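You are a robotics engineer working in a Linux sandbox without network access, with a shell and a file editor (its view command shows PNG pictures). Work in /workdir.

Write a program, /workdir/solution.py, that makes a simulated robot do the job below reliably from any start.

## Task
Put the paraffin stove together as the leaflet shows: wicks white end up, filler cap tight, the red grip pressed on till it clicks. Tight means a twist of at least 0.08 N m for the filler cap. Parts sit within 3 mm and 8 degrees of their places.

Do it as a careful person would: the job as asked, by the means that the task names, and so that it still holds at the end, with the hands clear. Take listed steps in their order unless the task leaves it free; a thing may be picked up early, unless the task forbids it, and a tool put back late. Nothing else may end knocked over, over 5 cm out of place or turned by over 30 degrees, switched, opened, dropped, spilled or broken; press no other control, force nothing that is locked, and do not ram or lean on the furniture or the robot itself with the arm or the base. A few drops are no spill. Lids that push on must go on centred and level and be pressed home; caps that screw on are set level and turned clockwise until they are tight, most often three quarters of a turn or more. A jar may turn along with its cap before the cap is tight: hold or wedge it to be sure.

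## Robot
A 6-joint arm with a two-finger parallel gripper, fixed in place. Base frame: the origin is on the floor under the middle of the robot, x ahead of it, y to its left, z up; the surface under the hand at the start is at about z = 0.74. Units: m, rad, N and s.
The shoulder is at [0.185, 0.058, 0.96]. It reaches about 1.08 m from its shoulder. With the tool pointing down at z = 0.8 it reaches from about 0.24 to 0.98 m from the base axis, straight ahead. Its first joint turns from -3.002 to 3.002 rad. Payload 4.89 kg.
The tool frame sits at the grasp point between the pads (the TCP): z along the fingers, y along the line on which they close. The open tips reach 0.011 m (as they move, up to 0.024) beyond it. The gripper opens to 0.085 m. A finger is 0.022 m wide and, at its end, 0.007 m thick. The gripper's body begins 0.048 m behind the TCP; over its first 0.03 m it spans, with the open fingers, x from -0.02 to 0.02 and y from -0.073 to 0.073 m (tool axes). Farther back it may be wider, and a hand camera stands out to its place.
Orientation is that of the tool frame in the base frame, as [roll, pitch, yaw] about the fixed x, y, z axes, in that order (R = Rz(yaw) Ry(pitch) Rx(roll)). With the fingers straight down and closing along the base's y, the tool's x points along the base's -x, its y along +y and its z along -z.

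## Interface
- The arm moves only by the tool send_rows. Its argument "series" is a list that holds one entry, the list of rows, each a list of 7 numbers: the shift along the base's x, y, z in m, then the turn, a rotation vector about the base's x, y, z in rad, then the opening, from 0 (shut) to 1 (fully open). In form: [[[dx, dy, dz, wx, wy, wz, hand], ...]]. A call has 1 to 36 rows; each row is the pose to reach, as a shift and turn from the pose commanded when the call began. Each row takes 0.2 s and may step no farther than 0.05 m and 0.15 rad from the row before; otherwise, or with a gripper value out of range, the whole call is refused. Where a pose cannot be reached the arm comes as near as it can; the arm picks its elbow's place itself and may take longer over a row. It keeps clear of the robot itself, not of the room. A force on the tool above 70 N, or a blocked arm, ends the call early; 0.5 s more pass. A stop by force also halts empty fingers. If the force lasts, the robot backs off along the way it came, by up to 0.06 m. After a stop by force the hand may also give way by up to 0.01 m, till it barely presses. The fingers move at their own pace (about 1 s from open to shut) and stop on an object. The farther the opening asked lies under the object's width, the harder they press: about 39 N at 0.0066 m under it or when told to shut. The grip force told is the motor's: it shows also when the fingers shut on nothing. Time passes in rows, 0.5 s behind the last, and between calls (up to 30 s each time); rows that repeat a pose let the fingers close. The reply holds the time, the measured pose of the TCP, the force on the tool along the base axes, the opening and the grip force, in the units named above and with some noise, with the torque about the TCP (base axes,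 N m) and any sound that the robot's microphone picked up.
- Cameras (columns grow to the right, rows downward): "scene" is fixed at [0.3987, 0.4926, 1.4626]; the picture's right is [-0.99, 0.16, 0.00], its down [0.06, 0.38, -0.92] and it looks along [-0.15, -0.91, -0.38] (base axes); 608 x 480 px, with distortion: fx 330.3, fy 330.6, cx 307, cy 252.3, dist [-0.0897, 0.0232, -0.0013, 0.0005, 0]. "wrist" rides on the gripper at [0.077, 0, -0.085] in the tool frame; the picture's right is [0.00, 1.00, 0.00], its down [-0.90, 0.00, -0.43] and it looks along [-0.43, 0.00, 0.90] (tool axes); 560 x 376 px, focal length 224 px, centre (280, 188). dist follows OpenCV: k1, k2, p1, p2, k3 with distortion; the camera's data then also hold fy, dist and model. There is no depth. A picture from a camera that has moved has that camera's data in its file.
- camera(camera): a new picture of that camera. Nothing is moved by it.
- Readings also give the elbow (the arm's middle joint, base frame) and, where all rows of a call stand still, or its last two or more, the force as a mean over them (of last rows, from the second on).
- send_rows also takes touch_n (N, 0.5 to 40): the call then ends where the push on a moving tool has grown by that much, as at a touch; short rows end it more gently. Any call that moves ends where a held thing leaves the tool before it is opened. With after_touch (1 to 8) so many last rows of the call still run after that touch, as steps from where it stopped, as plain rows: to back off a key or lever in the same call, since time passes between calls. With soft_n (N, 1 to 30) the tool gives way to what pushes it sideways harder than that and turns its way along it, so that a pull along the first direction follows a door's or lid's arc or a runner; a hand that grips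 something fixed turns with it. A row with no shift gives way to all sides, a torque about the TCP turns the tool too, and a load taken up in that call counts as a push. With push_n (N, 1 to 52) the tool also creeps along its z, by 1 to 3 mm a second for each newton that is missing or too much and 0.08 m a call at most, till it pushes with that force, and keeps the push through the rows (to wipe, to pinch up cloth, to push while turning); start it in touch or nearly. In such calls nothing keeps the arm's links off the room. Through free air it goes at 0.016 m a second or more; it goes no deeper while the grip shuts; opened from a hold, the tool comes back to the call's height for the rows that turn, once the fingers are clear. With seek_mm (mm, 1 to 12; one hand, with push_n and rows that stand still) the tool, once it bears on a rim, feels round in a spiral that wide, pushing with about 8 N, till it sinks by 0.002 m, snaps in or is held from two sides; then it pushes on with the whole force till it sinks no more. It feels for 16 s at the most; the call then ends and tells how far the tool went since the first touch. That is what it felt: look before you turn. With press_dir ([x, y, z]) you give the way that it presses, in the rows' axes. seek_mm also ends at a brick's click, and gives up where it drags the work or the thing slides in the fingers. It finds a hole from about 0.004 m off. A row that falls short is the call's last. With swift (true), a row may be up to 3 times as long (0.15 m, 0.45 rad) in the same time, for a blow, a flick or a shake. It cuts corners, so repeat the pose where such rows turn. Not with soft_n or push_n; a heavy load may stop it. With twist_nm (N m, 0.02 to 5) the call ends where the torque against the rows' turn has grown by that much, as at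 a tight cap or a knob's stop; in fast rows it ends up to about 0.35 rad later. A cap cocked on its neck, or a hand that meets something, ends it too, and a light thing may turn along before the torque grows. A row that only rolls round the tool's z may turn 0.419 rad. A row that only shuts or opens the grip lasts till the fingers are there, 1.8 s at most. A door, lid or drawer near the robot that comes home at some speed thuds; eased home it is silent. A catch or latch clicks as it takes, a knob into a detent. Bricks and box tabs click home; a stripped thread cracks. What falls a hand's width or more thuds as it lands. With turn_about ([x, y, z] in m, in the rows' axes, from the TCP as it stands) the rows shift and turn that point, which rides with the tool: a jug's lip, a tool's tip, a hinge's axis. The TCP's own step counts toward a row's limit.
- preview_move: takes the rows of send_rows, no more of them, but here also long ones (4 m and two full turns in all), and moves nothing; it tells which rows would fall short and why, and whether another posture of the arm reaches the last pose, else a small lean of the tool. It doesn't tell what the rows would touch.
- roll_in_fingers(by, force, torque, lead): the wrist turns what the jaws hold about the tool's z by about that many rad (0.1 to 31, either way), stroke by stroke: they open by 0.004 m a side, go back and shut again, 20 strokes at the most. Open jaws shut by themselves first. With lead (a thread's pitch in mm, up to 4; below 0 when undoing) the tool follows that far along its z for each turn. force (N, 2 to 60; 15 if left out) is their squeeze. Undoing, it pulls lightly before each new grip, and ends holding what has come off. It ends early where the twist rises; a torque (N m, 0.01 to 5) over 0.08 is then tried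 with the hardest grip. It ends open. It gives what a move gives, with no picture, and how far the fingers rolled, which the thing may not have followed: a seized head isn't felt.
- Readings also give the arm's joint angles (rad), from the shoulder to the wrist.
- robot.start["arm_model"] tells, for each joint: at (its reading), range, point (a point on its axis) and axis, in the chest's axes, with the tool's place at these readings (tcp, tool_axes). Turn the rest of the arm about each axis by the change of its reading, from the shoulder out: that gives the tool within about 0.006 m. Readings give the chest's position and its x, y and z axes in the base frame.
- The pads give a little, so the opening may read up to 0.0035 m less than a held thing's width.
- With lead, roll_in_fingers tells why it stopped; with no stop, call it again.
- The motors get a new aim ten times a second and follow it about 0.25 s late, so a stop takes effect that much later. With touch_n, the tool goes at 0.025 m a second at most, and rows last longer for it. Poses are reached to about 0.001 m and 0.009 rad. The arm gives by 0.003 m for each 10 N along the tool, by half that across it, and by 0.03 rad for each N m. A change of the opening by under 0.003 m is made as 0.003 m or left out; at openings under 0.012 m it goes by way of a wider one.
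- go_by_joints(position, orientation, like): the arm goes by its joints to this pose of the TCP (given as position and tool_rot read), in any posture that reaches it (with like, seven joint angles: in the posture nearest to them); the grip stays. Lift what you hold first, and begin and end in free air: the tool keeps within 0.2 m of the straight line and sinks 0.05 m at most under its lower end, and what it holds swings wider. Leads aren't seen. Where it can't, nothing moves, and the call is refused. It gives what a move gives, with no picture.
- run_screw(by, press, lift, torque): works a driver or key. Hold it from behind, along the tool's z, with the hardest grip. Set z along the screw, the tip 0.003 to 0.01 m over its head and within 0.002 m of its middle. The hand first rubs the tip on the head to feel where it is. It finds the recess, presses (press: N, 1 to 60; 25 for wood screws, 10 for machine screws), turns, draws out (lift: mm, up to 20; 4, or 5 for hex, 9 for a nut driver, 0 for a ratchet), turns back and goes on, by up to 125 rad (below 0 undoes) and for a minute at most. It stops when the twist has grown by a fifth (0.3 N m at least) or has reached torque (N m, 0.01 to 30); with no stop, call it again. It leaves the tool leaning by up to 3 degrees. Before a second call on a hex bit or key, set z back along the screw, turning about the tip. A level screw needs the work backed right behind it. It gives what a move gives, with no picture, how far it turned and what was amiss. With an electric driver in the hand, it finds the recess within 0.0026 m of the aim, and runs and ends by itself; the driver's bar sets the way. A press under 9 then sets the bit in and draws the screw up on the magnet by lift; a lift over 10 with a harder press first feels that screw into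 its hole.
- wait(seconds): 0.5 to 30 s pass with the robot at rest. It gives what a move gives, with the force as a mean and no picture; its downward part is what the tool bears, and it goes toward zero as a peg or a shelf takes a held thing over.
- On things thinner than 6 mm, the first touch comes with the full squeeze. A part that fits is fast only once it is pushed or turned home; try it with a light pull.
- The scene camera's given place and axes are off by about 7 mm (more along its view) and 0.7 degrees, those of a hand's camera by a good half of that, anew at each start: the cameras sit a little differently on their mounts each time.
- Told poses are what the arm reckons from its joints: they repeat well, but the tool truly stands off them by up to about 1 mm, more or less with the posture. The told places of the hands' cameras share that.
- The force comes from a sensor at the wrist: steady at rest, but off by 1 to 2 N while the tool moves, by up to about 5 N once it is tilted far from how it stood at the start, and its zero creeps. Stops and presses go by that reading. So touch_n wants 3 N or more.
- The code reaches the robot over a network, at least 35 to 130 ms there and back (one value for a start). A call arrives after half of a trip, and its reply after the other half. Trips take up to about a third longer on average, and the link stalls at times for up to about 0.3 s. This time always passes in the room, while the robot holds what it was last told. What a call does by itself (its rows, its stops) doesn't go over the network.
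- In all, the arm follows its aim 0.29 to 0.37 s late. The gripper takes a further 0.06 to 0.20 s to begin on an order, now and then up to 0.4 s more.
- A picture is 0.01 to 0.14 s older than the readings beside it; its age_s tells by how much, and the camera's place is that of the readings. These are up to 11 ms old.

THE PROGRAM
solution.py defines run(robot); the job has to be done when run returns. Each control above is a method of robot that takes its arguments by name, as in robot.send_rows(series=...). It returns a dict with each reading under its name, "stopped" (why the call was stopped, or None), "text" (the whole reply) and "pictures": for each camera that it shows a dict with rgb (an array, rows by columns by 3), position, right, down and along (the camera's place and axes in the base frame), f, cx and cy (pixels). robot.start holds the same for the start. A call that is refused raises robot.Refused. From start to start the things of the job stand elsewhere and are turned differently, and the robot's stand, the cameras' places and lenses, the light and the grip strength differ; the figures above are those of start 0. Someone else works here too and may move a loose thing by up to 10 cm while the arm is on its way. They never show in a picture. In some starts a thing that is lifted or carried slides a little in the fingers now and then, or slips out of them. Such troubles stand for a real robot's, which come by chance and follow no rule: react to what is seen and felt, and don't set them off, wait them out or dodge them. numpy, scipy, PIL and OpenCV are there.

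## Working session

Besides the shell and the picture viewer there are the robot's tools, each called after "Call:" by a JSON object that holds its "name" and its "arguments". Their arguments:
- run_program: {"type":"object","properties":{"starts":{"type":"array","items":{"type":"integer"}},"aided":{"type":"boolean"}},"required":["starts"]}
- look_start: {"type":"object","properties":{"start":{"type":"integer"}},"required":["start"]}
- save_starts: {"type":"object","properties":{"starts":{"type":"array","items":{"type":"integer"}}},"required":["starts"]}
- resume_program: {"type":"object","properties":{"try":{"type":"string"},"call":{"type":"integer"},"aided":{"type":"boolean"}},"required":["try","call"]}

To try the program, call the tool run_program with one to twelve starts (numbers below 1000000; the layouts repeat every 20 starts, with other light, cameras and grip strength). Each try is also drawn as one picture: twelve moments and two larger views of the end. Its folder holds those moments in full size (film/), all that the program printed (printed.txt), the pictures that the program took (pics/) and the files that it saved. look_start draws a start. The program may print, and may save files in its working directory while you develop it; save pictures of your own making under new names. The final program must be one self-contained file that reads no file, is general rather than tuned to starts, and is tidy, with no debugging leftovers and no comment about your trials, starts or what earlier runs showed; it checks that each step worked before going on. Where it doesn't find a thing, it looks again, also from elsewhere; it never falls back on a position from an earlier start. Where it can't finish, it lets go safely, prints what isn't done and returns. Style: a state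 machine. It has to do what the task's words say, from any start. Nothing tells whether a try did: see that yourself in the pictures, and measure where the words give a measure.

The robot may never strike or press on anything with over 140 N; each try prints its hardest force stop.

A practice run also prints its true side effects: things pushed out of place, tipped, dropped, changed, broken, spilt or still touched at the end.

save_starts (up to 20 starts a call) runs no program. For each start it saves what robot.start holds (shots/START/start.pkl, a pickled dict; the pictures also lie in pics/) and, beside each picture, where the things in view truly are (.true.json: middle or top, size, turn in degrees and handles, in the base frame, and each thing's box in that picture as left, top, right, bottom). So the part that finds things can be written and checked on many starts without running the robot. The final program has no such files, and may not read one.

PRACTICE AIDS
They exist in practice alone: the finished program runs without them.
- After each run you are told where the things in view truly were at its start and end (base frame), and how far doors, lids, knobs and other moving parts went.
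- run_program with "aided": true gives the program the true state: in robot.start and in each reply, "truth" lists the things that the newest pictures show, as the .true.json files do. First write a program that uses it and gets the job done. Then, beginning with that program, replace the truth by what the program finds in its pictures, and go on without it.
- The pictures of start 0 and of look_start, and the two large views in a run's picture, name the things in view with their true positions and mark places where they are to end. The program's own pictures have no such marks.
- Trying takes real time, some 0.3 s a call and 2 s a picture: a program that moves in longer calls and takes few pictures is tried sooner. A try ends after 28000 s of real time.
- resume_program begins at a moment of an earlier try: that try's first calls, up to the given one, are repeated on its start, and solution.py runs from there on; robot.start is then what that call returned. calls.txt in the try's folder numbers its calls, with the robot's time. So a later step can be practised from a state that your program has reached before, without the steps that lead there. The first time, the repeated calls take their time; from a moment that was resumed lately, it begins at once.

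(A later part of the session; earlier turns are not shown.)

```bash
cd /workdir && cat src/c_view.py src/d_shapes.py
```

```text
# ---------------------------------------------------------------- pictures

def told_pose(picture):
    u, _, vt = np.linalg.svd(np.stack([picture[k] for k in ("right", "down", "along")], 1).astype(float))
    return Pose(picture["position"], u @ vt)


def sample(image, pixels):
    """Bilinear samples of an image at pixel places of any shape; zero outside."""
    places = np.clip(pixels, -9, 9000).astype(np.float32).reshape(-1, 2)
    count = len(places)
    grid = np.concatenate([places, np.zeros((-count % 512 + 512, 2), np.float32)]).reshape(-1, 512, 2)
    values = cv2.remap(image, grid, None, cv2.INTER_LINEAR)
    return values.reshape(-1, *image.shape[2:])[:count].reshape(*pixels.shape[:-1], *image.shape[2:])


def hand_hulls(gap):
    """Convex pieces, in the tool frame, that cover what the wrist camera sees of the hand."""
    tip, half = tip_reach(gap), gap / 2

    def slab(side, x, inner, outer, z):
        return [(a, side * b, z) for a in (-x, x) for b in (inner, outer)]

    tip -= 0.001
    hulls = [slab(1, 0.021, -0.04, 0.04, -0.054) + slab(1, 0.04, -0.04, 0.04, -0.085)]
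    for side in (-1, 1):
        hulls += [slab(side, 0.011, half, half + 0.007, tip) + slab(side, 0.011, half, half + 0.007, tip - 0.04),
                  slab(side, 0.007, half + 0.002, half + 0.014, tip - 0.007)
                  + slab(side, 0.007, half + 0.002, half + 0.015, tip - 0.04),
                  slab(side, 0.01, half + 0.002, half + 0.014, tip - 0.038)
                  + slab(side, 0.018, half, half + 0.014, tip - 0.052) + slab(side, 0.018, 0.005, 0.02, -0.072),
                  slab(side, 0.007, half + 0.01, half + 0.031, tip - 0.041)
                  + slab(side, 0.007, 0.035, 0.066 + 0.1 * gap, -0.058 - 0.25 * gap)
                  + slab(side, 0.007, 0.035, 0.06, -0.09)]
    return [np.array(h) for h in hulls]


class View:
    """A picture with its camera. `error` corrects the told camera by a shift and a turn."""

    def __init__(self, picture, error=np.zeros(6), tool=None, gap=FULL_GAP):
        self.picture, self.told, self.tool, self.gap = picture, told_pose(picture), tool, gap
        self.size = np.array(picture["rgb"].shape[1::-1])
        self.rgb = cv2.GaussianBlur(picture["rgb"].astype(np.float32), (0, 0), 0.6)
        self.tone = np.sqrt(self.rgb + 8) * 20
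        self.grain = 1.5 + float(np.median(np.linalg.norm(np.diff(self.tone, axis=0), axis=2)))
        self.fields = {}
        self.correct(error)

    def correct(self, error):
        self.error = np.array(error)
        self.camera = self.camera_with(error)
        self.fields.clear()
        self.free = np.ones(self.rgb.shape[:2], np.float32)
        self.free[:3], self.free[-3:], self.free[:, :3], self.free[:, -3:] = 0, 0, 0, 0
        if self.tool is not None:
            for hull in hand_hulls(self.gap):
                corners = np.clip(self.project(self.tool(hull)), -3000, 3000)
                cv2.fillConvexPoly(self.free, cv2.convexHull(np.round(corners).astype(np.int32)), 0)
            self.free = cv2.erode(self.free, np.ones((3, 3)))

    def camera_with(self, error):
        return self.told @ Pose(error[:3], turn(error[3:6]))

    def project(self, points, error=None):
        camera, error = (self.camera, self.error) if error is None else (self.camera_with(error), error)
        local = (points - camera.p) @ camera.R
        xy = local[..., :2] / np.maximum(local[..., 2:], 1e-3)
        picture = self.picture
        if "dist" in picture:
            k1, k2 = picture["dist"][:2]
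            r2 = np.minimum((xy ** 2).sum(-1, keepdims=True), 3)
            xy = xy * (1 + k1 * r2 + k2 * r2 ** 2)
        focal = np.array([picture["f"], picture.get("fy", picture["f"])])
        return xy * focal + [picture["cx"], picture["cy"]]

    def pixel(self, point):
        """The size of one pixel at a point, in metres."""
        return float(max((point - self.camera.p) @ self.camera.axis, 0.05) / self.picture["f"])

    def sees(self, points):
        return sample(self.free, self.project(points)) > 0.9

    def colour(self, points):
        return sample(self.rgb, self.project(points))

    def tints(self, points, table):
        """Colours against the table's, as logarithms: red over green, blue over green, brightness."""
        ratio = np.log((self.colour(points) + 6) / (table + 6))
        return ratio[..., [0, 2, 1]] - ratio[..., 1:2] * [1, 1, 0]

    def table_colour(self):
        """The commonest of the cool colours in sight."""
        colours = self.rgb[self.free > 0] + 6
        colours = colours[(colours[:, 2] > 0.95 * colours[:, 0]) & (colours[:, 1] > 60)]
        cells = np.round(np.log(colours[:, ::2] / colours[:, 1:2]) / 0.025) @ [1, 1000]
        values, counts = np.unique(cells, return_counts=True)
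        return np.median(colours[cells == values[counts.argmax()]], 0) - 6

    def field(self, blur):
        """Edge directions as doubled angles, with strong and moderate edges counting nearly alike."""
        if blur not in self.fields:
            smooth = cv2.GaussianBlur(self.tone, (0, 0), 0.5 + 0.25 * blur)
            gx, gy = (cv2.Sobel(smooth, cv2.CV_32F, *d, scale=0.125) for d in ((1, 0), (0, 1)))
            doubled = np.dstack([(gx * gx - gy * gy).sum(2), 2 * (gx * gy).sum(2)])
            strength = np.linalg.norm(doubled, axis=2)
            nearby = cv2.GaussianBlur(cv2.dilate(strength, np.ones((3, 3))), (0, 0), 1.0)
            field = doubled * (self.free / (nearby + 25 + 4 * np.median(strength)))[..., None]
            self.fields[blur] = cv2.GaussianBlur(field, (0, 0), blur) if blur else field
        return self.fields[blur]

    def normals(self, points, tangents, error=None):
        pixels = self.project(points, error)
        along = unit(self.project(points + 1e-4 * tangents, error) - pixels)
        return pixels, np.stack([-along[..., 1], along[..., 0]], -1)

    def agreement(self, points, tangents, blur):
        """For each model point, how well a picture edge runs along it (-1 to 1), and if it is in sight."""
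        pixels, n = self.normals(points, tangents)
        field = sample(self.field(blur), pixels)
        fit = field[..., 0] * (n[..., 0] ** 2 - n[..., 1] ** 2) + field[..., 1] * 2 * n[..., 0] * n[..., 1]
        return fit, sample(self.free, pixels)

    def edges_near(self, points, tangents, signs, span, error=None):
        """The picture edge within `span` pixels of each model point: how clear it is, place and normal.

        A row of `signs` that is not zero says how the colour has to change from inside to outside.
        """
        pixels, n = self.normals(points, tangents, error)
        steps = np.arange(-span - 0.5, span + 0.51, 0.25)
        profile = sample(self.tone, pixels[:, None] + n[:, None] * steps[:, None])
        slope, steps = profile[:, 4:] - profile[:, :-4], steps[2:-2]
        strength = np.where(signs.any(1)[:, None], (slope * signs[:, None]).sum(2), np.linalg.norm(slope, axis=2))
        peak = (strength[:, 1:-1] >= strength[:, :-2]) & (strength[:, 1:-1] > strength[:, 2:])
        merit = np.where(peak, strength[:, 1:-1], 0) * np.exp(-0.7 * (steps[1:-1] / span) ** 2)
        best, rows = merit.argmax(1) + 1, np.arange(len(points))
        before, top, after = (strength[rows, best + k] for k in (-1, 0, 1))
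        offset = steps[best] + 0.125 * np.clip((before - after) / np.minimum(before - 2 * top + after, -1e-6), -1, 1)
        places = pixels + n * offset[:, None]
        found = (merit.max(1) > 0) & (sample(self.free, pixels) > 0.9) & (sample(self.free, places) > 0.9)
        return found * np.clip(top / self.grain - 1, 0, 1), places, n


# ---------------------------------------------------------------- shapes

PLAIN = (0, 0, 0)
FROM_BRASS = (-0.6, -0.15, 0.75)
FROM_RED = (-0.6, 0.55, 0.55)
FROM_WHITE = (0.7, 0, -0.7)
FROM_GLINT = (-0.75, -0.6, -0.25)
TO_GREEN = (-0.8, 0.5, -0.3)
FROM_DARK = (0.58, 0.58, 0.58)
TO_DARK = (-0.58, -0.58, -0.58)
TO_BRASS = (0.85, 0.4, -0.3)


def drum(radius, foot, top, bore=-1.0, at=(0, 0)):
    """An upright cylinder or tube."""
    return [at[0], at[1], radius, bore, foot, top]


def edge_rows(points, tangents, change, facing):
    """Edge points as rows: place, tangent, the way that has to face the eye, change of colour outward."""
    return np.hstack([points, tangents, facing * np.cross(tangents, UP), np.tile(change, (len(points), 1))])


def circle(radius, z, at=(0, 0), change=PLAIN, facing=0):
    count = int(np.clip(TAU * radius / 0.004, 20, 72))
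    angles = np.arange(count) * TAU / count
    return edge_rows(at_height(at, z) + radius * radial(angles), radial(angles + np.pi / 2), change, facing)


def border(corners, change=PLAIN, facing=0, step=0.004):
    """Edge points along a run of straight lines, which goes anticlockwise round its inside."""
    rows = []
    for a, b in zip(np.array(corners[:-1], float), np.array(corners[1:], float)):
        count = int(np.ceil(np.linalg.norm(b - a) / step))
        along = (np.arange(count)[:, None] + 0.5) / count
        rows.append(edge_rows(a + (b - a) * along, np.tile(unit(b - a), (count, 1)), change, facing))
    return np.vstack(rows)


def disc(radius, foot, top, at=(0, 0), change=PLAIN):
    """The silhouette of a flat disc; with foot and top exchanged, that of a hole."""
    return np.vstack([circle(radius, foot, at, change, 1), circle(radius, top, at, change, -1)])


def block(x0, x1, y, foot, top, change=PLAIN):
    """The silhouette of a low block."""
    corners = [(x1, y), (x0, y), (x0, -y), (x1, -y), (x1, y)]
    return np.vstack([border([(*c, z) for c in corners], change, facing) for z, facing in ((foot, 1), (top, -1))])


def spun(edges, angle):
    """Edge points turned about the upright axis."""
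    return np.hstack([edges[:, k:k + 3] @ yawed(angle).T for k in (0, 3, 6)] + [edges[:, 9:]])


class Shape:
    """A thing in its own frame, whose origin is the middle of its foot.

    `walls` are drums whose sides show as edges; `bulk` are further drums that only take up room.
    """

    def __init__(self, edges, walls=(), bulk=()):
        self.edges = np.vstack(edges)
        self.walls = np.array(walls, float).reshape(-1, 6)
        self.drums = np.vstack([self.walls, np.array(bulk, float).reshape(-1, 6)])
        self.height = self.drums[:, 5].max()
        self.radius = (np.hypot(self.drums[:, 0], self.drums[:, 1]) + self.drums[:, 2]).max()

    def outline(self, eye):
        """The edge points in sight from `eye`, with the silhouettes of the walls."""
        rows = [self.edges[((eye - self.edges[:, :3]) * self.edges[:, 6:9]).sum(1) >= 0]]
        for x, y, radius, _, foot, top in self.walls:
            toward = eye - [x, y, 0]
            if flat(toward) > 1.3 * radius:
                for side in (-1, 1):
                    rim = [x, y, 0] + radius * radial(bearing(toward) + side * np.arccos(radius / flat(toward)))
                    rows.append(border([at_height(rim, z) for z in (foot, top)[::side]],
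                                       step=max(0.003, (top - foot) / 9.5)))
        rows = np.vstack(rows)
        return rows[~self.hides(eye, rows[:, :3])]

    def hides(self, eye, points, margin=-0.0004):
        radius, bore, foot, top = self.drums[:, 2:].T
        ray, start = (eye - points)[:, None], points[:, None, :2] - self.drums[:, :2]
        rise = np.where(abs(ray[..., 2]) < 1e-6, 1e-6, ray[..., 2])
        first, last = np.sort([np.clip((z - points[:, 2:]) / rise, 0, 1) for z in (foot - margin, top + margin)], 0)
        closest = np.clip(-(ray[..., :2] * start).sum(2) / ((ray[..., :2] ** 2).sum(2) + 1e-12), first, last)
        near, *ends = (np.linalg.norm(start + t[..., None] * ray[..., :2], axis=2) for t in (closest, first, last))
        return ((last > first) & (near < radius + margin) & (np.maximum(*ends) > bore - margin)).any(1)

    def distance(self, points):
        """How far each point is from the bulk."""
        radius, bore, foot, top = self.drums[:, 2:].T
        out, z = np.linalg.norm(points[:, None, :2] - self.drums[:, :2], axis=2), points[:, 2:]
        across, along = np.maximum(out - radius, bore - out), np.maximum(foot - z, z - top)
        outside = np.hypot(np.maximum(across, 0), np.maximum(along, 0))
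        return (outside + np.minimum(np.maximum(across, along), 0)).min(1)


def sleeve(radius, height, wall):
    return Shape([circle(radius, height), circle(radius - wall, height), circle(radius, 0), circle(radius - wall, 0)],
                 [drum(radius, 0, height, radius - wall)])


THIRDS = np.arange(3) * TAU / 3
TUBES = 0.045 * radial((np.arange(8) + 0.5) * TAU / 8)
SOCKETS = 0.103 * radial(THIRDS + np.pi)
NECK = 0.137 * radial(TAU / 3)
PIN = np.array([0.135, 0, 0])
PLATE, BOSS, SOCKET_TOP, NECK_TOP, PIN_TOP, LEVER_TOP = 0.09, 0.096, 0.076, 0.0675, 0.081, 0.0675

STOVE = Shape(
    [circle(0.0862, PLATE, change=TO_GREEN), circle(0.0275, BOSS), circle(0.0095, 0.067, NECK, TO_BRASS),
     circle(0.0557, BOSS, change=TO_DARK), circle(0.0531, BOSS, change=FROM_DARK),
     circle(0.0766, BOSS, change=TO_DARK), circle(0.0741, BOSS, change=FROM_DARK),
     *[circle(0.0085, PLATE, at, FROM_BRASS) for at in TUBES],
     *[circle(0.006, SOCKET_TOP, at, FROM_DARK) for at in SOCKETS],
     *[circle(0.01, SOCKET_TOP, at) for at in SOCKETS],
     border([(0.095, -0.0067, LEVER_TOP), (0.142, -0.0067, LEVER_TOP), (0.142, 0.0067, LEVER_TOP),
             (0.095, 0.0067, LEVER_TOP)], TO_DARK)],
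    bulk=[drum(0.12, 0, 0.045), drum(0.1, 0.045, 0.06), drum(0.0862, 0.06, PLATE), drum(0.0275, PLATE, BOSS),
          drum(0.0557, PLATE, BOSS, 0.0531), drum(0.0766, PLATE, BOSS, 0.0741),
          drum(0.016, 0, 0.055, at=NECK), drum(0.012, 0.055, 0.065, at=NECK),
          drum(0.003, LEVER_TOP, PIN_TOP, at=PIN), drum(0.007, LEVER_TOP - 0.003, LEVER_TOP, at=PIN),
          *[drum(0.01, 0.045, SOCKET_TOP, at=at) for at in SOCKETS]])
CAP = Shape([circle(0.0163, 0, change=FROM_BRASS, facing=1), circle(0.0166, 0.0159, change=FROM_BRASS, facing=-1),
             circle(0.0166, 0.0159, change=FROM_GLINT, facing=1)], [drum(0.0163, 0, 0.014)], [drum(0.015, 0, 0.016)])
GRIP = Shape([circle(0.0106, 0, change=FROM_RED, facing=1), circle(0.0109, 0.0205, change=FROM_RED, facing=-1),
              circle(0.0109, 0.0205, facing=1), circle(0.008, 0.024, facing=1)],
             [drum(0.0106, 0, 0.0205)], [drum(0.008, 0.0205, 0.024)])
WICK = Shape([circle(0.0047, 0.0587, facing=-1), circle(0.0053, 0.044, change=FROM_WHITE, facing=1),
              circle(0.005, 0.001, facing=1)], [drum(0.0053, 0.002, 0.058)])
SMALL_SLEEVE = sleeve(0.033, 0.075, 0.003)
LARGE_SLEEVE = sleeve(0.0608, 0.08, 0.0028)
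SHIELD = sleeve(0.0818, 0.0975, 0.002)
SPREADER = Shape([disc(0.0367, 0.006, 0.009), circle(0.0072, 0.025, facing=-1)], [drum(0.0075, 0.009, 0.025)],
                 [drum(0.0367, 0.006, 0.009), drum(0.028, 0, 0.006)])
POST = Shape([circle(0.009, 0.14), circle(0.0035, 0.14, facing=1), circle(0.0016, 0.152, facing=-1),
              circle(0.0047, 0.001, facing=1)], [drum(0.006, 0.005, 0.133), drum(0.0035, 0.14, 0.147)],
             [drum(0.009, 0.137, 0.14), drum(0.0016, 0.147, 0.152), drum(0.0045, 0, 0.005)])
EYES = 0.103 * radial(THIRDS + np.pi)
RING = Shape(
    [disc(0.0941, 0, 0.0035), disc(0.0765, 0.0035, 0.0005), *[disc(0.0107, 0.001, 0.007, at) for at in EYES],
     *[disc(0.0048, 0.006, 0.002, at) for at in EYES],
     *[spun(block(0.041, 0.075, 0.001, 0.004, 0.021), angle) for angle in THIRDS]],
    bulk=[drum(0.094, 0, 0.0035, 0.0765), *[drum(0.0107, 0, 0.007, 0.0048, at) for at in EYES],
          *[drum(0.001, 0.004, 0.021, at=r * radial(a)) for a in THIRDS for r in np.arange(0.042, 0.094, 0.005)]])


def rack(length, width, height, holes):
    """A wooden block; the drums that stand for it leave the holes' room free."""
    return Shape([block(-length / 2, length / 2, width / 2, 0, height, FROM_BRASS),
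                  *[circle(0.0062, height, at, FROM_DARK, 1) for at in holes]],
                 bulk=[drum(0.02, 0, height, at=(x, y)) for x in np.linspace(-1, 1, 6) * (length / 2 - 0.02)
                       for y in np.linspace(-1, 1, 2) * (width / 2 - 0.02)])


WICK_HOLES = np.array([(x, y, 0) for y in (-0.017, 0.017) for x in (-0.045, -0.015, 0.015, 0.045)])
POST_HOLES = np.array([(x, 0, 0) for x in (-0.036, 0, 0.036)])
WICK_RACK = rack(0.124, 0.067, 0.022, WICK_HOLES)
POST_RACK = rack(0.109, 0.04, 0.03, POST_HOLES)


# ---------------------------------------------------------------- kinds of things

def hoop(radius, *heights, count=6):
    return np.vstack([radius * radial((np.arange(count) + k / 2) * TAU / count) + UP * z
                      for k, z in enumerate(heights)])


class Kind:
    """How a kind of thing looks and how it is handled.

    `skin` are points within it, and `tint` bounds their colour (see View.tints). `period` is the turn that
    maps it onto itself, 0 if it is round. The pads take it across `width`, `out` from its axis, with their
    tips at the height `tips`. It goes `entry` deep into its seat and is set down with the force `push`.
    """

    def __init__(self, name, shape, skin, tint, period=0.0, width=0.0, out=0.0, tips=0.0, entry=0.0, push=8.0):
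        self.name, self.shape, self.skin, self.tint, self.period = name, shape, skin, np.array(tint), period
        self.width, self.out, self.tips, self.entry, self.push = width, out, tips, entry, push
        self.play = 0.012 if 0.005 < width < 0.012 else 0.016

    def likeness(self, tints):
        beyond = np.maximum(np.maximum(self.tint[:, 0] - tints, tints - self.tint[:, 1]), 0)
        return np.exp(-0.5 * ((beyond / [0.03, 0.04, 0.2]) ** 2).sum(-1))


WOOD = [(0.2, 0.45), (-0.6, -0.25), (-0.7, 0.4)]
GREY = [(0.055, 0.2), (-0.17, -0.02), (-1.5, -0.2)]
TANK = Kind("stove", STOVE, hoop(0.113, 0.035, 0.035), [(-0.9, -0.15), (-0.7, -0.15), (-1.6, 0.2)], TAU)
WICK_STAND = Kind("wick rack", WICK_RACK, hoop(0.026, 0.018, 0.012), WOOD, np.pi)
POST_STAND = Kind("post rack", POST_RACK, hoop(0.016, 0.025, 0.012), WOOD, np.pi)
FILLER_CAP = Kind("filler cap", CAP, hoop(0.009, 0.012), [(0.1, 0.6), (-1.8, -0.42), (-1.5, 0.6)],
                  width=0.0335, tips=0.004, entry=0.011, push=6)
LEVER_GRIP = Kind("red grip", GRIP, hoop(0.005, 0.014), [(0.55, 2.0), (-0.4, 0.1), (-2.2, 0.2)],
                  width=0.0218, tips=0.006, entry=0.014, push=14)
STOVE_WICK = Kind("wick", WICK, hoop(0.002, 0.053), [(0.06, 0.25), (-0.3, -0.05), (-0.9, 0.7)],
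                  width=0.0105, tips=0.044, entry=0.035, push=12)
SMALL = Kind("small sleeve", SMALL_SLEEVE, hoop(0.03, 0.03, 0.06), GREY, width=0.066, tips=0.048, entry=0.006)
FLAME_SPREADER = Kind("flame spreader", SPREADER, hoop(0.026, 0.008, 0.008), GREY,
                      width=0.015, tips=0.0115, entry=0.006, push=6)
LARGE = Kind("large sleeve", LARGE_SLEEVE, hoop(0.058, 0.03, 0.06), GREY,
             width=0.003, out=0.0594, tips=0.058, entry=0.006)
HEAT_SHIELD = Kind("heat shield", SHIELD, hoop(0.079, 0.03, 0.07), [(-0.7, -0.12), (0.2, 0.7), (-1.8, 0.2)],
                   width=0.003, out=0.0808, tips=0.075, entry=0.006)
STOVE_POST = Kind("post", POST, hoop(0.002, 0.07, 0.12), [(0.0, 0.3), (-0.3, 0.05), (-1.2, 0.7)],
                  width=0.0175, tips=0.117, entry=0.021, push=10)
POT_RING = Kind("pot ring", RING, hoop(0.085, 0.002, 0.002), [(0.04, 0.3), (-0.2, 0.02), (-2.5, -0.8)], TAU / 3,
                width=0.002, out=0.054, tips=0.004, entry=0.012)
```

```bash
cd /workdir && cat src/e_fit.py src/f_bench.py
```

```text
# ---------------------------------------------------------------- fitting shapes to pictures

def unhidden(points, view, others):
    """Which points the view can see; `others` are (shape, pose) pairs that may hide them."""
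    clear = view.sees(points)
    for shape, pose in others:
        back = pose.inv()
        clear[clear] &= ~shape.hides(back(view.camera.p), back(points[clear]))
    return clear


def in_sight(shape, pose, view, others=()):
    edges = shape.outline(pose.inv()(view.camera.p))
    return edges[unhidden(pose(edges[:, :3]), view, others)]


class Fit:
    """The pose that lays a shape's edges onto those in the pictures.

    `slack` says how far the pose may be off (shift and turn, in `frame`), and `play` how far the camera
    may be. `support` is the share of the `count` edge points in sight that the pictures bear out.
    """

    def __init__(self, shape, pose, views, slack, others=(), frame=None, play=np.zeros(6), spans=(5, 3, 2, 1.5)):
        self.shape, self.views, self.frame = shape, views, frame or Pose(pose.p)
        self.local = self.frame.inv() @ pose
        self.scale = np.concatenate([slack, play])
        self.state = np.zeros(12)
        for span in spans:
            self.match(span, others)
            self.solve(span)
        self.pose, self.change = self.unpack(self.state)
        self.support = float(self.clarity @ (abs(self.misses(self.state)) < 0.9) / max(self.count, 12))

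    def unpack(self, state):
        step = state * self.scale
        return self.frame @ Pose(step[:3], turn(step[3:6])) @ self.local, step[6:]

    def match(self, span, others):
        self.pairs, self.clarity, self.count = [], np.zeros(0), 0
        pose, change = self.unpack(self.state)
        for view in self.views:
            edges = in_sight(self.shape, pose, view, others)
            if len(edges):
                clarity, places, normals = view.edges_near(pose(edges[:, :3]), edges[:, 3:6] @ pose.R.T,
                                                           edges[:, 9:], span, view.error + change)
                self.pairs.append((view, edges[:, :3], places, normals))
                self.clarity = np.concatenate([self.clarity, clarity])
                self.count += len(edges)

    def misses(self, state):
        pose, change = self.unpack(state)
        return np.concatenate([[]] + [((view.project(pose(points), view.error + change) - places) * normals).sum(1)
                                      for view, points, places, normals in self.pairs])

    def solve(self, span):
        """One step of robust least squares, with the slack as the prior."""
        free = np.flatnonzero(self.scale)
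        misses = self.misses(self.state)
        slopes = np.stack([(self.misses(self.state + 0.01 * np.eye(12)[k]) - misses) / 0.01 for k in free], 1)
        step = np.zeros(len(free))
        for width in np.linspace(0.5, 0.25, 6) * span:
            weights = 1.5 * self.clarity / (1 + ((misses + slopes @ step) / width) ** 2)
            normal = slopes.T @ (slopes * weights[:, None]) + np.eye(len(free))
            step = -np.linalg.solve(normal, slopes.T @ (weights * misses) + self.state[free])
        self.state[free] += step


def colour_match(kind, pose, views, table, others=()):
    """How well the pictures show the kind's colour at this pose, from 0 to 1."""
    points = pose(kind.skin)
    values = np.concatenate([kind.likeness(view.tints(points, table))[unhidden(points, view, others)]
                             for view in views])
    return float(values.sum() / max(len(values), 3))


def likely_spots(kind, view, table, centre, span):
    """Upright poses round `centre` at which colour and edges suggest the kind, the best first."""
    steps = np.arange(-span, span, 0.004)
    spots = centre + np.stack([*np.meshgrid(steps, steps), np.zeros((len(steps),) * 2)], -1).reshape(-1, 3)
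    spots = spots[view.sees(spots + kind.skin[0]) | view.sees(spots + kind.skin[3])]
    skin = spots[:, None] + kind.skin
    seen = view.sees(skin)
    colour = (kind.likeness(view.tints(skin, table)) * seen).sum(1) / np.maximum(seen.sum(1), 0.6 * len(kind.skin))
    keep = np.argsort(-colour)[:min(600 if kind.period else 3000, (colour > 0.3).sum())]
    spots, colour = spots[keep], colour[keep]
    angles = np.arange(0, kind.period, 0.1) if kind.period else np.zeros(1)
    scores = np.zeros((len(angles), len(spots)))
    for row, angle in zip(scores, angles):
        edges = spun(kind.shape.edges[::1 + len(kind.shape.edges) // 150], angle)
        points = spots[:, None] + edges[:, :3]
        fit, seen = view.agreement(points, edges[:, 3:6], 2)
        seen *= ((view.camera.p - points) * edges[:, 6:9]).sum(2) >= 0
        row[:] = colour ** 0.5 * (fit * seen).sum(1) / (seen.sum(1) + 0.1 * len(edges))
    best, poses = scores.max(0), []
    while len(poses) < 3 and len(best) and best.max() > 0.04:
        k = best.argmax()
        poses.append(Pose(spots[k], yawed(angles[scores[:, k].argmax()])))
        best[np.linalg.norm(spots - spots[k], axis=1) < 0.012] = 0
    return poses


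def on_table(kind, pose, views, table, others):
    """Whether bare table shows round a thing that stands at this pose."""
    points = pose(hoop(kind.shape.radius + 0.012, 0, count=24))
    others = [*others, (kind.shape, pose)]
    tints = np.concatenate([view.tints(points, table)[unhidden(points, view, others)] for view in views])
    return (abs(tints[:, :2]).max(1) < 0.06).sum() > 0.25 * len(tints)


def search(kind, views, table, centre, span, others=(), height_slack=0.0):
    """Where the kind stands upright, within `span` of `centre`: a Fit, or None."""
    best, merit = None, 0.0
    slack = [0.006, 0.006, height_slack, 0, 0, 0.1 * bool(kind.period)]
    for view in views:
        for pose in likely_spots(kind, view, table, centre, span):
            fit = Fit(kind.shape, pose, views, slack, others)
            colour = colour_match(kind, fit.pose, views, table, others)
            free = all(shape.distance(place.inv()(fit.pose(kind.skin))).min() > 0 for shape, place in others)
            if (free and fit.support > 0.45 and colour > 0.4 and fit.support * colour ** 0.3 > merit
                    and on_table(kind, fit.pose, views, table, others)):
                best, merit = fit, fit.support * colour ** 0.3
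    return best


def green_spots(view, height):
    """The places at this height that look most like the stove's green tank, the best first."""
    steps = np.arange(-1.2, 1.2, 0.01)
    grid = np.stack([*np.meshgrid(steps, steps), np.full((len(steps),) * 2, height)], -1)
    red, green, blue = np.moveaxis(view.colour(grid), -1, 0)
    mask = ((green > 1.25 * red + 2) & (green > 1.1 * blue + 2)).astype(np.float32)
    score = (cv2.blur(mask, (25, 25)) - cv2.blur(mask, (45, 45))) * (np.linalg.norm(grid[..., :2], axis=2) < 1.2)
    spots = []
    while len(spots) < 3 and score.max() > 0.03:
        spots.append(grid[np.unravel_index(score.argmax(), score.shape)])
        score[np.linalg.norm(grid - spots[-1], axis=2) < 0.25] = 0
    return spots


# ---------------------------------------------------------------- what stands where, and how to take it

class Part:
    """One part of the stove: where it belongs (in the stove's frame) and where it was last seen."""

    def __init__(self, kind, seat, stand=None, hole=None):
        self.kind, self.seat, self.stand, self.hole = kind, Pose(seat), stand, hole
        self.pose = None
        self.seated = False
        self.setbacks = 0


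class Bench:
    """The stove, the racks and the parts, the parts in the leaflet's order."""

    def __init__(self):
        self.stove = None
        self.racks = {}
        self.parts = [
            Part(FILLER_CAP, NECK + UP * 0.057), Part(LEVER_GRIP, PIN + UP * LEVER_TOP),
            *[Part(STOVE_WICK, tube + UP * 0.055, WICK_STAND, hole) for tube, hole in zip(TUBES, WICK_HOLES)],
            Part(SMALL, UP * PLATE), Part(FLAME_SPREADER, UP * 0.159), Part(LARGE, UP * PLATE),
            Part(HEAT_SHIELD, UP * PLATE),
            *[Part(STOVE_POST, socket + UP * 0.055, POST_STAND, hole) for socket, hole in zip(SOCKETS, POST_HOLES)],
            Part(POT_RING, UP * 0.195)]

    @property
    def level(self):
        return self.stove.p[2]

    def seat(self, part):
        return self.stove @ part.seat

    def things(self, but=None):
        """Everything known to stand about, as (shape, pose) pairs."""
        things = [(STOVE, self.stove)] if self.stove else []
        things += [(kind.shape, pose) for kind, pose in self.racks.items()]
        return things + [(p.kind.shape, p.pose) for p in self.parts if p.pose and p is not but]

    def set_rack(self, kind, pose):
        self.racks[kind] = pose
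        for part in self.parts:
            if part.stand is kind and part.pose is None:
                part.pose = Pose(pose(part.hole))

    def room(self, tool, gap, but=None, lifts=(0, 0.015, 0.03, 0.05, 0.08)):
        """The least distance between the hand and any thing, as the hand comes down to this pose."""
        balls = hand_balls(gap)
        centres = np.vstack([tool(balls[:, :3]) + UP * lift for lift in lifts])
        radii = np.tile(balls[:, 3], len(lifts))
        return min((shape.distance(pose.inv()(centres)) - radii).min() for shape, pose in self.things(but)
                   if shape is STOVE or flat(pose.p - tool.p) < shape.radius + 0.2)

    def skyline(self, a, b, width, but=None):
        """The top of the highest thing within `width` of the way from a to b."""
        way = np.linspace(a[:2], b[:2], 2 + int(flat(b - a) / 0.01))
        top = -np.inf
        for shape, pose in self.things(but):
            x, y, radius, _, _, z = shape.drums.T
            tops = pose(np.stack([x, y, z], 1))
            near = np.linalg.norm(tops[:, None, :2] - way, axis=2).min(1) < width + radius
            top = max(top, (tops[:, 2] + radius * np.sin(pose.tilt))[near].max(initial=top))
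        return top


class Planner:
    """Chooses how to take a part so that the hand has room and the arm reaches, both there and at the seat."""

    LEANS = (0.0, 0.12, 0.24, 0.36, 0.5)

    def __init__(self, bench, reach):
        self.bench, self.reach = bench, reach

    @staticmethod
    def grasp(kind, lean, style):
        """The tool's pose in the part's frame, with the camera facing along the part's x."""
        axes = hand_down(np.pi * (style < 0) if kind.period else 0, lean)
        pinch = kind.out * (np.array([1.0, 0, 0]) if kind.period else np.array([0, style, 0]))
        pinch = pinch + UP * (kind.tips + 0.009 * np.cos(lean) + 0.011 * np.sin(lean))
        return Pose(pinch - axes[:, 2] * (tip_reach(kind.width) - 0.009), axes)

    @staticmethod
    def spins(kind, pose):
        """The poses that look the same as this one."""
        return [pose @ Pose([0, 0, 0], yawed(a)) for a in np.arange(0, TAU - 0.01, kind.period or TAU / 24)]

    def cost(self, tool, gap, part, rise):
        heading = abs(self.reach.heading(tool) - self.reach.azimuth(tool.p))
        if heading > 2.3 or self.reach.spare(tool) < 0.008:
            return np.inf
        short = max(0.008 - self.reach.spare(Pose(tool.p + UP * rise, tool.R)), 0)
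        room = self.bench.room(tool, gap, part)
        return 0.3 * heading ** 2 + 60 * short + 200 * max(0.01 - room, 0) + 1000 * max(0.002 - room, 0)

    def placing(self, part, grasp):
        """The cheapest of the seat's equal poses for a part held this way, and its cost."""
        options = []
        for seat in self.spins(part.kind, self.bench.seat(part)):
            tool = seat @ grasp
            cost = self.cost(tool, part.kind.width + EASE, part, self.bench.skyline(seat.p, seat.p, 0.03, part)
                             + 0.02 - seat.p[2])
            if cost < np.inf and not part.kind.out:
                eye, mouth = tool(CAMERA) + UP * (part.kind.entry + 0.008), seat([[0, 0, part.kind.entry + 0.008]])
                cost += 0.6 * any(shape.hides(pose.inv()(eye), pose.inv()(mouth))[0]
                                  for shape, pose in self.bench.things(part))
            options.append((cost, seat))
        return min(options, key=lambda option: option[0])

    def picking(self, part):
        """The tool's pose in the part's frame for the cheapest way to take it and to seat it."""
        kind, best, chosen = part.kind, np.inf, None
        for lean in self.LEANS[:1] if kind is FILLER_CAP else self.LEANS:
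            for style in (-1, 1) if kind.out else (1,):
                if 4 * lean < best:
                    grasp = self.grasp(kind, lean, style)
                    base = 4 * lean + self.placing(part, grasp)[0]
                    for pose in self.spins(kind, part.pose):
                        cost = base + self.cost(pose @ grasp, kind.width + kind.play, part, 0.05)
                        if cost < best:
                            best, chosen = cost, part.pose.inv() @ pose @ grasp
        if best > 12:
            raise Trouble(f"there is no way to get at the {kind.name}")
        return chosen
```

```bash
cd /workdir && cat src/g_job.py; cat trace.py; cat y1.py
```

```text
# ---------------------------------------------------------------- the job

PROBES = np.vstack([np.zeros(3), 0.0016 * radial(np.arange(6) * TAU / 6), 0.003 * radial(np.arange(8) * TAU / 8)])


class Job:
    """The state machine: each state is a method that does one step and returns the next state."""

    LOOSE = (HEAT_SHIELD, LARGE, SMALL, POT_RING, FLAME_SPREADER, FILLER_CAP, LEVER_GRIP)

    def __init__(self, robot):
        self.robot = robot
        self.arm = Arm(robot)
        self.bench = Bench()
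        self.planner = Planner(self.bench, self.arm.reach)
        self.error = np.zeros(6)
        self.table = None
        self.views = []
        self.part = self.grasp = self.hold = self.spin = self.target = None

    def run(self):
        state = self.find_stove
        while state:
            try:
                state = state()
            except (Trouble, self.robot.Refused) as trouble:
                print(f"{state.__name__}: {trouble}")
                state = self.recover

    # ---- helpers

    def look(self):
        picture = self.robot.camera(camera="wrist")["pictures"]["wrist"]
        return View(picture, self.error, self.arm.pose, self.arm.gap)

    def travel(self, goal):
        """Go up, across and down to a pose, with the hand and what it holds clear of all that stands about."""
        start, held = self.arm.aim, self.part if self.hold else None
        floor = self.bench.level + 0.1 if self.bench.stove else TABLE + 0.28
        height = max(floor + 0.05, self.bench.skyline(start.p, goal.p, 0.06, held) + 0.05,
                     self.bench.skyline(start.p, goal.p, 0.14, held) - 0.02)
        if held:
            feet = start @ self.hold, goal @ self.hold
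            top = self.bench.skyline(feet[0].p, feet[1].p, held.kind.shape.radius + 0.03, held)
            height = max(height, max(top, floor) + 0.025 + start.p[2] - feet[0].p[2])
        corners = [Pose(at_height(pose.p, height), pose.R) for pose in (start, goal) if pose.p[2] < height - 0.002]
        self.arm.go(*corners, goal)

    def look_from(self, ahead, left, height=0.33, spin=0.0):
        """A picture from above a place given from the stove's middle, as seen from its lever."""
        stove = self.bench.stove
        self.travel(self.arm.reach.drawn_in(Pose(stove([-ahead, -left, height]), hand_down(stove.yaw + np.pi + spin))))
        return self.look()

    def search(self, kind, views, centre=None, span=0.7, but=None):
        centre = at_height(self.bench.stove.p if centre is None else centre, self.bench.level)
        return search(kind, views, self.table, centre, span, self.bench.things(but))

    def confirm(self, part, pose, view, slack):
        """The part's fit near a pose, or None if the picture doesn't show it there."""
        others = self.bench.things(part)
        fit = Fit(part.kind.shape, pose, [view], slack, others)
        colour = colour_match(part.kind, fit.pose, [view], self.table, others)
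        return fit if fit.support > 0.4 and colour > 0.3 else None

    # ---- getting one's bearings

    def find_stove(self):
        arm, scene = self.arm, View(self.robot.camera(camera="scene")["pictures"]["scene"])
        sweep = [arm.reach.root + 0.6 * radial(arm.reach.azimuth(arm.aim.p) + a) for a in (0, 0.7, -0.7, 1.4, -1.4)]
        arm.opening = 0.0
        for spot in green_spots(scene, TABLE + 0.045) + sweep:
            azimuth = arm.reach.azimuth(spot)
            above = at_height(spot - 0.06 * radial(azimuth), TABLE + 0.33)
            self.travel(arm.reach.drawn_in(Pose(above, hand_down(azimuth))))
            view = self.look()
            self.table = view.table_colour()
            fit = search(TANK, [view], self.table, at_height(arm.aim.p, TABLE), 0.45, height_slack=0.01)
            if fit:
                self.bench.stove, self.views = Pose(at_height(fit.pose.p, TABLE), fit.pose.R), [view]
                return self.calibrate
        raise Trouble("the stove is nowhere to be seen")

    def calibrate(self):
        """Learn how the camera sits on the hand, from the stove as seen from several sides and as felt."""
        arm, bench = self.arm, self.bench
        rolls = [self.look_from(0, 0, 0.19, spin) for spin in (-1.9, 1.9, 0)]
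        arm.go(Pose(bench.stove([0, 0, BOSS + 0.042]), arm.aim.R))
        if not arm.feel(-UP * 0.035, 3, 0.002):
            raise Trouble("the stove's boss wasn't felt")
        bench.stove.p[2] = arm.pose.p[2] - tip_reach(0) - BOSS
        self.views += [self.look_from(-0.08, 0.33), self.look_from(-0.08, -0.35)]
        fit = Fit(STOVE, bench.stove, self.views + rolls, [0.01, 0.01, 0, 0, 0, 0.03],
                  play=[0.005] * 3 + [0.008] * 3, spans=(12, 10, 8, 6, 4, 3, 2, 1.5, 1.5))
        if fit.support < 0.6:
            raise Trouble("the pictures of the stove don't agree")
        bench.stove, self.error = fit.pose, self.error + fit.change
        for view in self.views:
            view.correct(self.error)
        return self.survey

    def survey(self):
        for kind in (WICK_STAND, POST_STAND):
            fit = self.search(kind, self.views)
            if fit:
                self.bench.set_rack(kind, fit.pose)
        for kind in self.LOOSE:
            fit = self.search(kind, self.views)
            next(part for part in self.bench.parts if part.kind is kind).pose = fit and fit.pose
        return self.choose

    def choose(self):
        self.part = next((part for part in self.bench.parts if not part.seated), None)
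        if self.part is None:
            return self.finish
        return self.approach if self.part.pose else self.find_part

    def find_part(self):
        part = self.part
        kind = part.stand or part.kind
        for ahead, left in ((-0.17, -0.15), (-0.17, 0.2), (-0.1, -0.45), (0.1, -0.35), (0.1, 0.3), (0.1, 0)):
            self.arm.opening = 0.0
            fit = self.search(kind, [self.look_from(ahead, left)], but=part)
            if fit:
                if part.stand:
                    self.bench.set_rack(kind, fit.pose)
                else:
                    part.pose = fit.pose
                return self.approach
        raise Trouble(f"the {part.kind.name} is nowhere to be seen")

    # ---- taking a part

    def approach(self):
        part, arm, kind = self.part, self.arm, self.part.kind
        self.grasp = self.planner.picking(part)
        pick = part.pose @ self.grasp
        arm.opening = kind.width + kind.play
        self.travel(Pose(pick.p + UP * (kind.shape.height - kind.tips + 0.025), pick.R))
        view = self.look()
        slack = [0.001, 0.001, 0, 0, 0, 0] if part.stand else [0.003, 0.003, 0, 0, 0, 0.03 * bool(kind.period)]
        fit = self.confirm(part, part.pose, view, slack)
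        if fit:
            part.pose = fit.pose
            return self.take
        fit = None if part.stand else self.search(kind, [view], part.pose.p, 0.15, part)
        part.pose = fit and fit.pose
        raise Trouble(f"the {kind.name} is not where it was")

    def take(self):
        part, arm, kind = self.part, self.arm, self.part.kind
        pick = part.pose @ self.grasp
        arm.go(Pose(pick.p + UP * (kind.shape.height - kind.tips + 0.008), pick.R))
        arm.bring(np.zeros(3), pick.p, 0.001)
        if arm.feel(UP * (pick.p[2] - arm.aim.p[2]), 5):
            raise Trouble(f"the fingers met something on the way down to the {kind.name}")
        arm.set_gap(0)
        if abs(arm.gap - kind.width) > 0.003:
            raise Trouble(f"the fingers shut to {arm.gap:.4f} m, which is not the {kind.name}")
        self.hold = arm.pose.inv() @ part.pose
        self.hold.p[1] = self.grasp.inv().p[1]
        return self.carry

    def carry(self):
        part, arm, kind = self.part, self.arm, self.part.kind
        if arm.shift(UP * (0.04 if part.stand else 0.015), 0.008):
            raise Trouble(f"the {kind.name} didn't come up freely")
        seat = self.bench.seat(part)
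        self.spin = seat.inv() @ self.planner.placing(part, self.hold.inv())[1]
        goal = seat @ self.spin @ self.hold.inv()
        top = self.bench.skyline(seat.p, seat.p, kind.shape.radius + 0.02, part)
        self.travel(Pose(goal.p + UP * (top + 0.022 - seat.p[2]), goal.R))
        return self.aim

    # ---- seating it

    def sight(self):
        """See how the part lies in the fingers and where its seat is, and set the one over the other."""
        part, arm, bench, kind = self.part, self.arm, self.bench, self.part.kind
        view, tool = self.look(), arm.pose
        self.check_hold()
        pinch = tool @ Pose([0, 0, tip_reach(kind.width) - 0.009])
        fit = Fit(kind.shape, tool @ self.hold, [view], [0.001, 0.0004, 0.0004, 0.008, 0.02, 0.008],
                  bench.things(part), pinch)
        if fit.support > 0.4:
            self.hold = tool.inv() @ fit.pose
        others = bench.things(part)[1:] + [(kind.shape, tool @ self.hold)]
        stove = Fit(STOVE, bench.stove, [view], [0.0007, 0.0007, 0, 0, 0, 0.002], others, spans=(3, 2, 1.5))
        self.target = (stove.pose if stove.support > 0.4 else bench.stove) @ part.seat @ self.spin
        held = tool @ self.hold
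        spin = np.cross(held.axis, UP) + UP * wrap(self.target.yaw - held.yaw) * bool(kind.period)
        if np.linalg.norm(spin) > 0.02:
            axes = turn(spin) @ arm.aim.R
            arm.go(Pose(at_height(self.target.p, held.p[2]) - axes @ self.hold.p, axes))
        arm.bring(self.hold.p, self.target.p)

    def check_hold(self):
        if self.arm.lost or self.arm.gap < max(self.part.kind.width - 0.008, 0.001):
            raise Trouble(f"the {self.part.kind.name} has left the fingers")

    def above_seat(self):
        return self.arm.pose(self.hold.p)[2] - self.target.p[2]

    def aim(self):
        kind = self.part.kind
        self.sight()
        drop = self.above_seat() - kind.entry - 0.007
        if drop > 0.025:
            if self.arm.feel(-UP * drop, 5):
                raise Trouble(f"the {kind.name} met something on its way down")
            self.sight()
        return self.insert

    def insert(self):
        arm, kind = self.arm, self.part.kind
        arm.sounds.clear()
        for probe in PROBES:
            arm.feel(-UP * (self.above_seat() + 0.006), kind.push, 0.003)
            self.check_hold()
            if self.above_seat() < max(0.003, 0.5 * kind.entry):
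                return self.tighten if kind is FILLER_CAP else self.release
            slid = max(self.above_seat() - kind.entry - 0.001, 0)
            self.hold = self.hold.nudged(np.r_[-slid * UP @ arm.pose.R, 0, 0, 0])
            arm.shift(UP * (kind.entry + 0.003 - self.above_seat()))
            if not probe.any():
                self.sight()
            arm.bring(self.hold.p, self.target.p + probe)
        raise Trouble(f"the {kind.name} doesn't go into its seat")

    def tighten(self):
        arm = self.arm
        for _ in range(4):
            arm.note(self.robot.roll_in_fingers(by=8, force=30, torque=0.15, lead=2))
            arm.aim, arm.opening = arm.pose, arm.gap
            if "rose to the torque" in arm.reading["text"]:
                return self.release
        raise Trouble("the filler cap doesn't get tight")

    def release(self):
        part, arm, kind = self.part, self.arm, self.part.kind
        if arm.opening == 0:
            arm.set_gap(kind.width + EASE)
        self.hold, part.pose = None, self.target
        arm.shift(UP * (kind.shape.height - kind.tips + 0.02), 0.008)
        return self.press if kind is LEVER_GRIP else self.check

    def press(self):
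        arm, part = self.arm, self.part
        top = part.pose([0, 0, part.kind.shape.height])
        arm.opening = 0.0
        self.arm.go(Pose(top + UP * (tip_reach(0) + 0.018), hand_down(arm.reach.heading(arm.aim))))
        arm.set_gap(0)
        for force in (25, 40):
            if not arm.sounds:
                arm.feel(-UP * 0.04, force, 0.002)
        arm.shift(UP * 0.03)
        if not arm.sounds:
            raise Trouble("the red grip didn't click")
        return self.check

    def check(self):
        part = self.part
        fit = self.confirm(part, part.pose, self.look(), [0.001, 0.001, 0.002, 0.01, 0.01, 0.01])
        part.seated = True
        return self.choose

    # ---- setbacks and the end

    def recover(self):
        arm, part = self.arm, self.part
        if part is None or self.hold or part.setbacks > 2:
            return None
        part.setbacks += 1
        arm.set_gap(part.kind.width + part.kind.play)
        arm.shift(UP * 0.03)
        return self.choose

    def finish(self):
        self.look_from(-0.03, 0, 0.31)
        return None


def run(robot):
    Job(robot).run()


# ---- development trace
import pickle as _pk
_LOG=[];_N=[0]
def _pp(p): return None if p is None else (p.p.copy(),p.R.copy())
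def _mm(v): return '['+' '.join('%.1f'%(1000*x) for x in v)+']'
def _say(*a):
    open('trace.txt','a').write(' '.join(map(str,a))+'\n')
_look0=Job.look
def _look(self):
    v=_look0(self);v.n=_N[0];_N[0]+=1
    b=self.bench
    _LOG.append(dict(n=v.n,state=self._st,tool=_pp(v.tool),gap=v.gap,error=self.error.copy(),table=self.table,hold=_pp(self.hold),part=b.parts.index(self.part) if self.part else None,
        stove=_pp(b.stove),racks={k.name:_pp(p) for k,p in b.racks.items()},poses=[_pp(p.pose) for p in b.parts],t=self.arm.reading['time_s'],
        picture={k:x for k,x in v.picture.items() if k!='rgb'}))
    _LOG[-1]['truth']=_T[0]
    if _T[0] and self.hold: _truth(self)
    _pk.dump(_LOG,open('log.pkl','wb'))
    _say('   pic',v.n);return v
Job.look=_look
_fit0=Fit.__init__;_Q=[0]
def _fit(self,shape,pose,views,*a,**k):
    _fit0(self,shape,pose,views,*a,**k)
    if not _Q[0]:
        nm=[n for n,x in globals().items() if x is shape][0]
        _say('     fit',nm,'sup %.2f'%self.support,self.count,_mm((self.state*self.scale)[:6]),_mm(self.change) if self.change.any() else '')
Fit.__init__=_fit
_search0=search
def search(kind,*a,**k):
    _Q[0]+=1
    try: f=_search0(kind,*a,**k)
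    finally: _Q[0]-=1
    _say('     search',kind.name,f and ('sup %.2f'%f.support,_mm(f.pose.p),'%.0f'%np.degrees(f.pose.yaw)));return f
_cm0=colour_match
def colour_match(*a,**k):
    c=_cm0(*a,**k)
    if not _Q[0]: _say('     colour %.2f'%c)
    return c
_note0=Arm.note
def _note(self,r):
    _note0(self,r)
    ex=[l for l in r['text'].splitlines() if l.split(':')[0].strip() not in ('time_s','position','tool_rot','contact_force','moment','finger_gap','grasp_force','joint angles','elbow','chest position','chest axes','mean force') and not l.startswith('joints allow')]
    _say('      t%.1f'%r['time_s'],_mm(self.pose.p),'F',np.round(self.force,1).tolist(),'gap %.1f'%(1000*r['finger_gap']),' | '.join(('TOUCH' if 'as much as was asked' in e else e[:160]) for e in ex))
Arm.note=_note
def _wrap(name):
    f=getattr(Job,name)
    def g(self,*a):
        self._st=name;p=self.part
        _say('%s %s'%(name,'' if p is None else '%s#%d'%(p.kind.name,self.bench.parts.index(p))))
        try: r=f(self,*a)
        except Exception as e:
            _say('  !!',repr(e));raise
        if self.hold and self.target and name in('aim','insert'): _say('   above seat %.1f'%(1000*self.above_seat()),'off',_mm((self.arm.pose(self.hold.p)-self.target.p)[:2]),'tilt %.3f'%(self.arm.pose@self.hold).tilt)
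        return r
    g.__name__=name;setattr(Job,name,g)
for _n in ('find_stove calibrate survey find_part approach take carry aim insert tighten release press check recover finish inspect put_back search_seat').split():
    if hasattr(Job,_n): _wrap(_n)

_T=[None]
class _Proxy:
    def __init__(s,r): s._r=r
    def __getattr__(s,k): return getattr(s._r,k)
    def camera(s,**k):
        r=s._r.camera(**k);_T[0]=r.get('truth');return r
def _truth(self):
    T=_T[0];T=T['things'] if isinstance(T,dict) else T
    mid=(self.arm.pose@self.hold)([0,0,self.part.kind.shape.height/2])
    T=[t for t in T if self.part.kind.name.split()[-1] in t['name'] and 'centre' in t]
    if T:
        t=min(T,key=lambda t:np.linalg.norm(t['centre']-mid))
        _say('     TRUE-held',_mm((t['centre']-mid)@self.arm.pose.R),'tilt',t.get('tilt'))
_run0=run
def run(robot): _run0(_Proxy(robot))

def _rec(self):
    arm,part=self.arm,self.part
    if part is None: return None
    if not self.hold:
        part.setbacks+=1
        if part.setbacks>3: part.seated=True
        arm.set_gap(part.kind.width + part.kind.play);arm.shift(UP*.04)
        return self.choose
    if arm.gap>0.001: return None
    print('LOST',part.kind.name,_mm(arm.pose.p-self.bench.stove.p))
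    self._st='lost';self.hold=None;at=arm.pose.p.copy();part.pose=None
    S=self.bench.stove;az=S.yaw+np.pi
    for off,sp in (((-.06,0),0),((-.06,.13),0),((-.06,-.13),0)):
        p=at_height(at+yawed(az)@[off[0],off[1],0],S.p[2]+.27)
        self.travel(arm.reach.drawn_in(Pose(p,hand_down(az+sp))));self.look()
    T=_T[0];T=T['things'] if isinstance(T,dict) else T
    for t in T:
        if part.kind.name.split()[-1] in t['name'] and (t.get('tilt') or 'wick' not in t['name']): print('  ',t['centre'],t.get('tilt'),_mm(S.inv()(t['centre'])))
    part.seated=True
    if part.kind is SMALL: self.bench.parts[11].seated=True
    if part.kind is STOVE_POST: self.bench.parts[-1].seated=True
    return self.choose
_rec.__name__='recover';Job.recover=_rec
```

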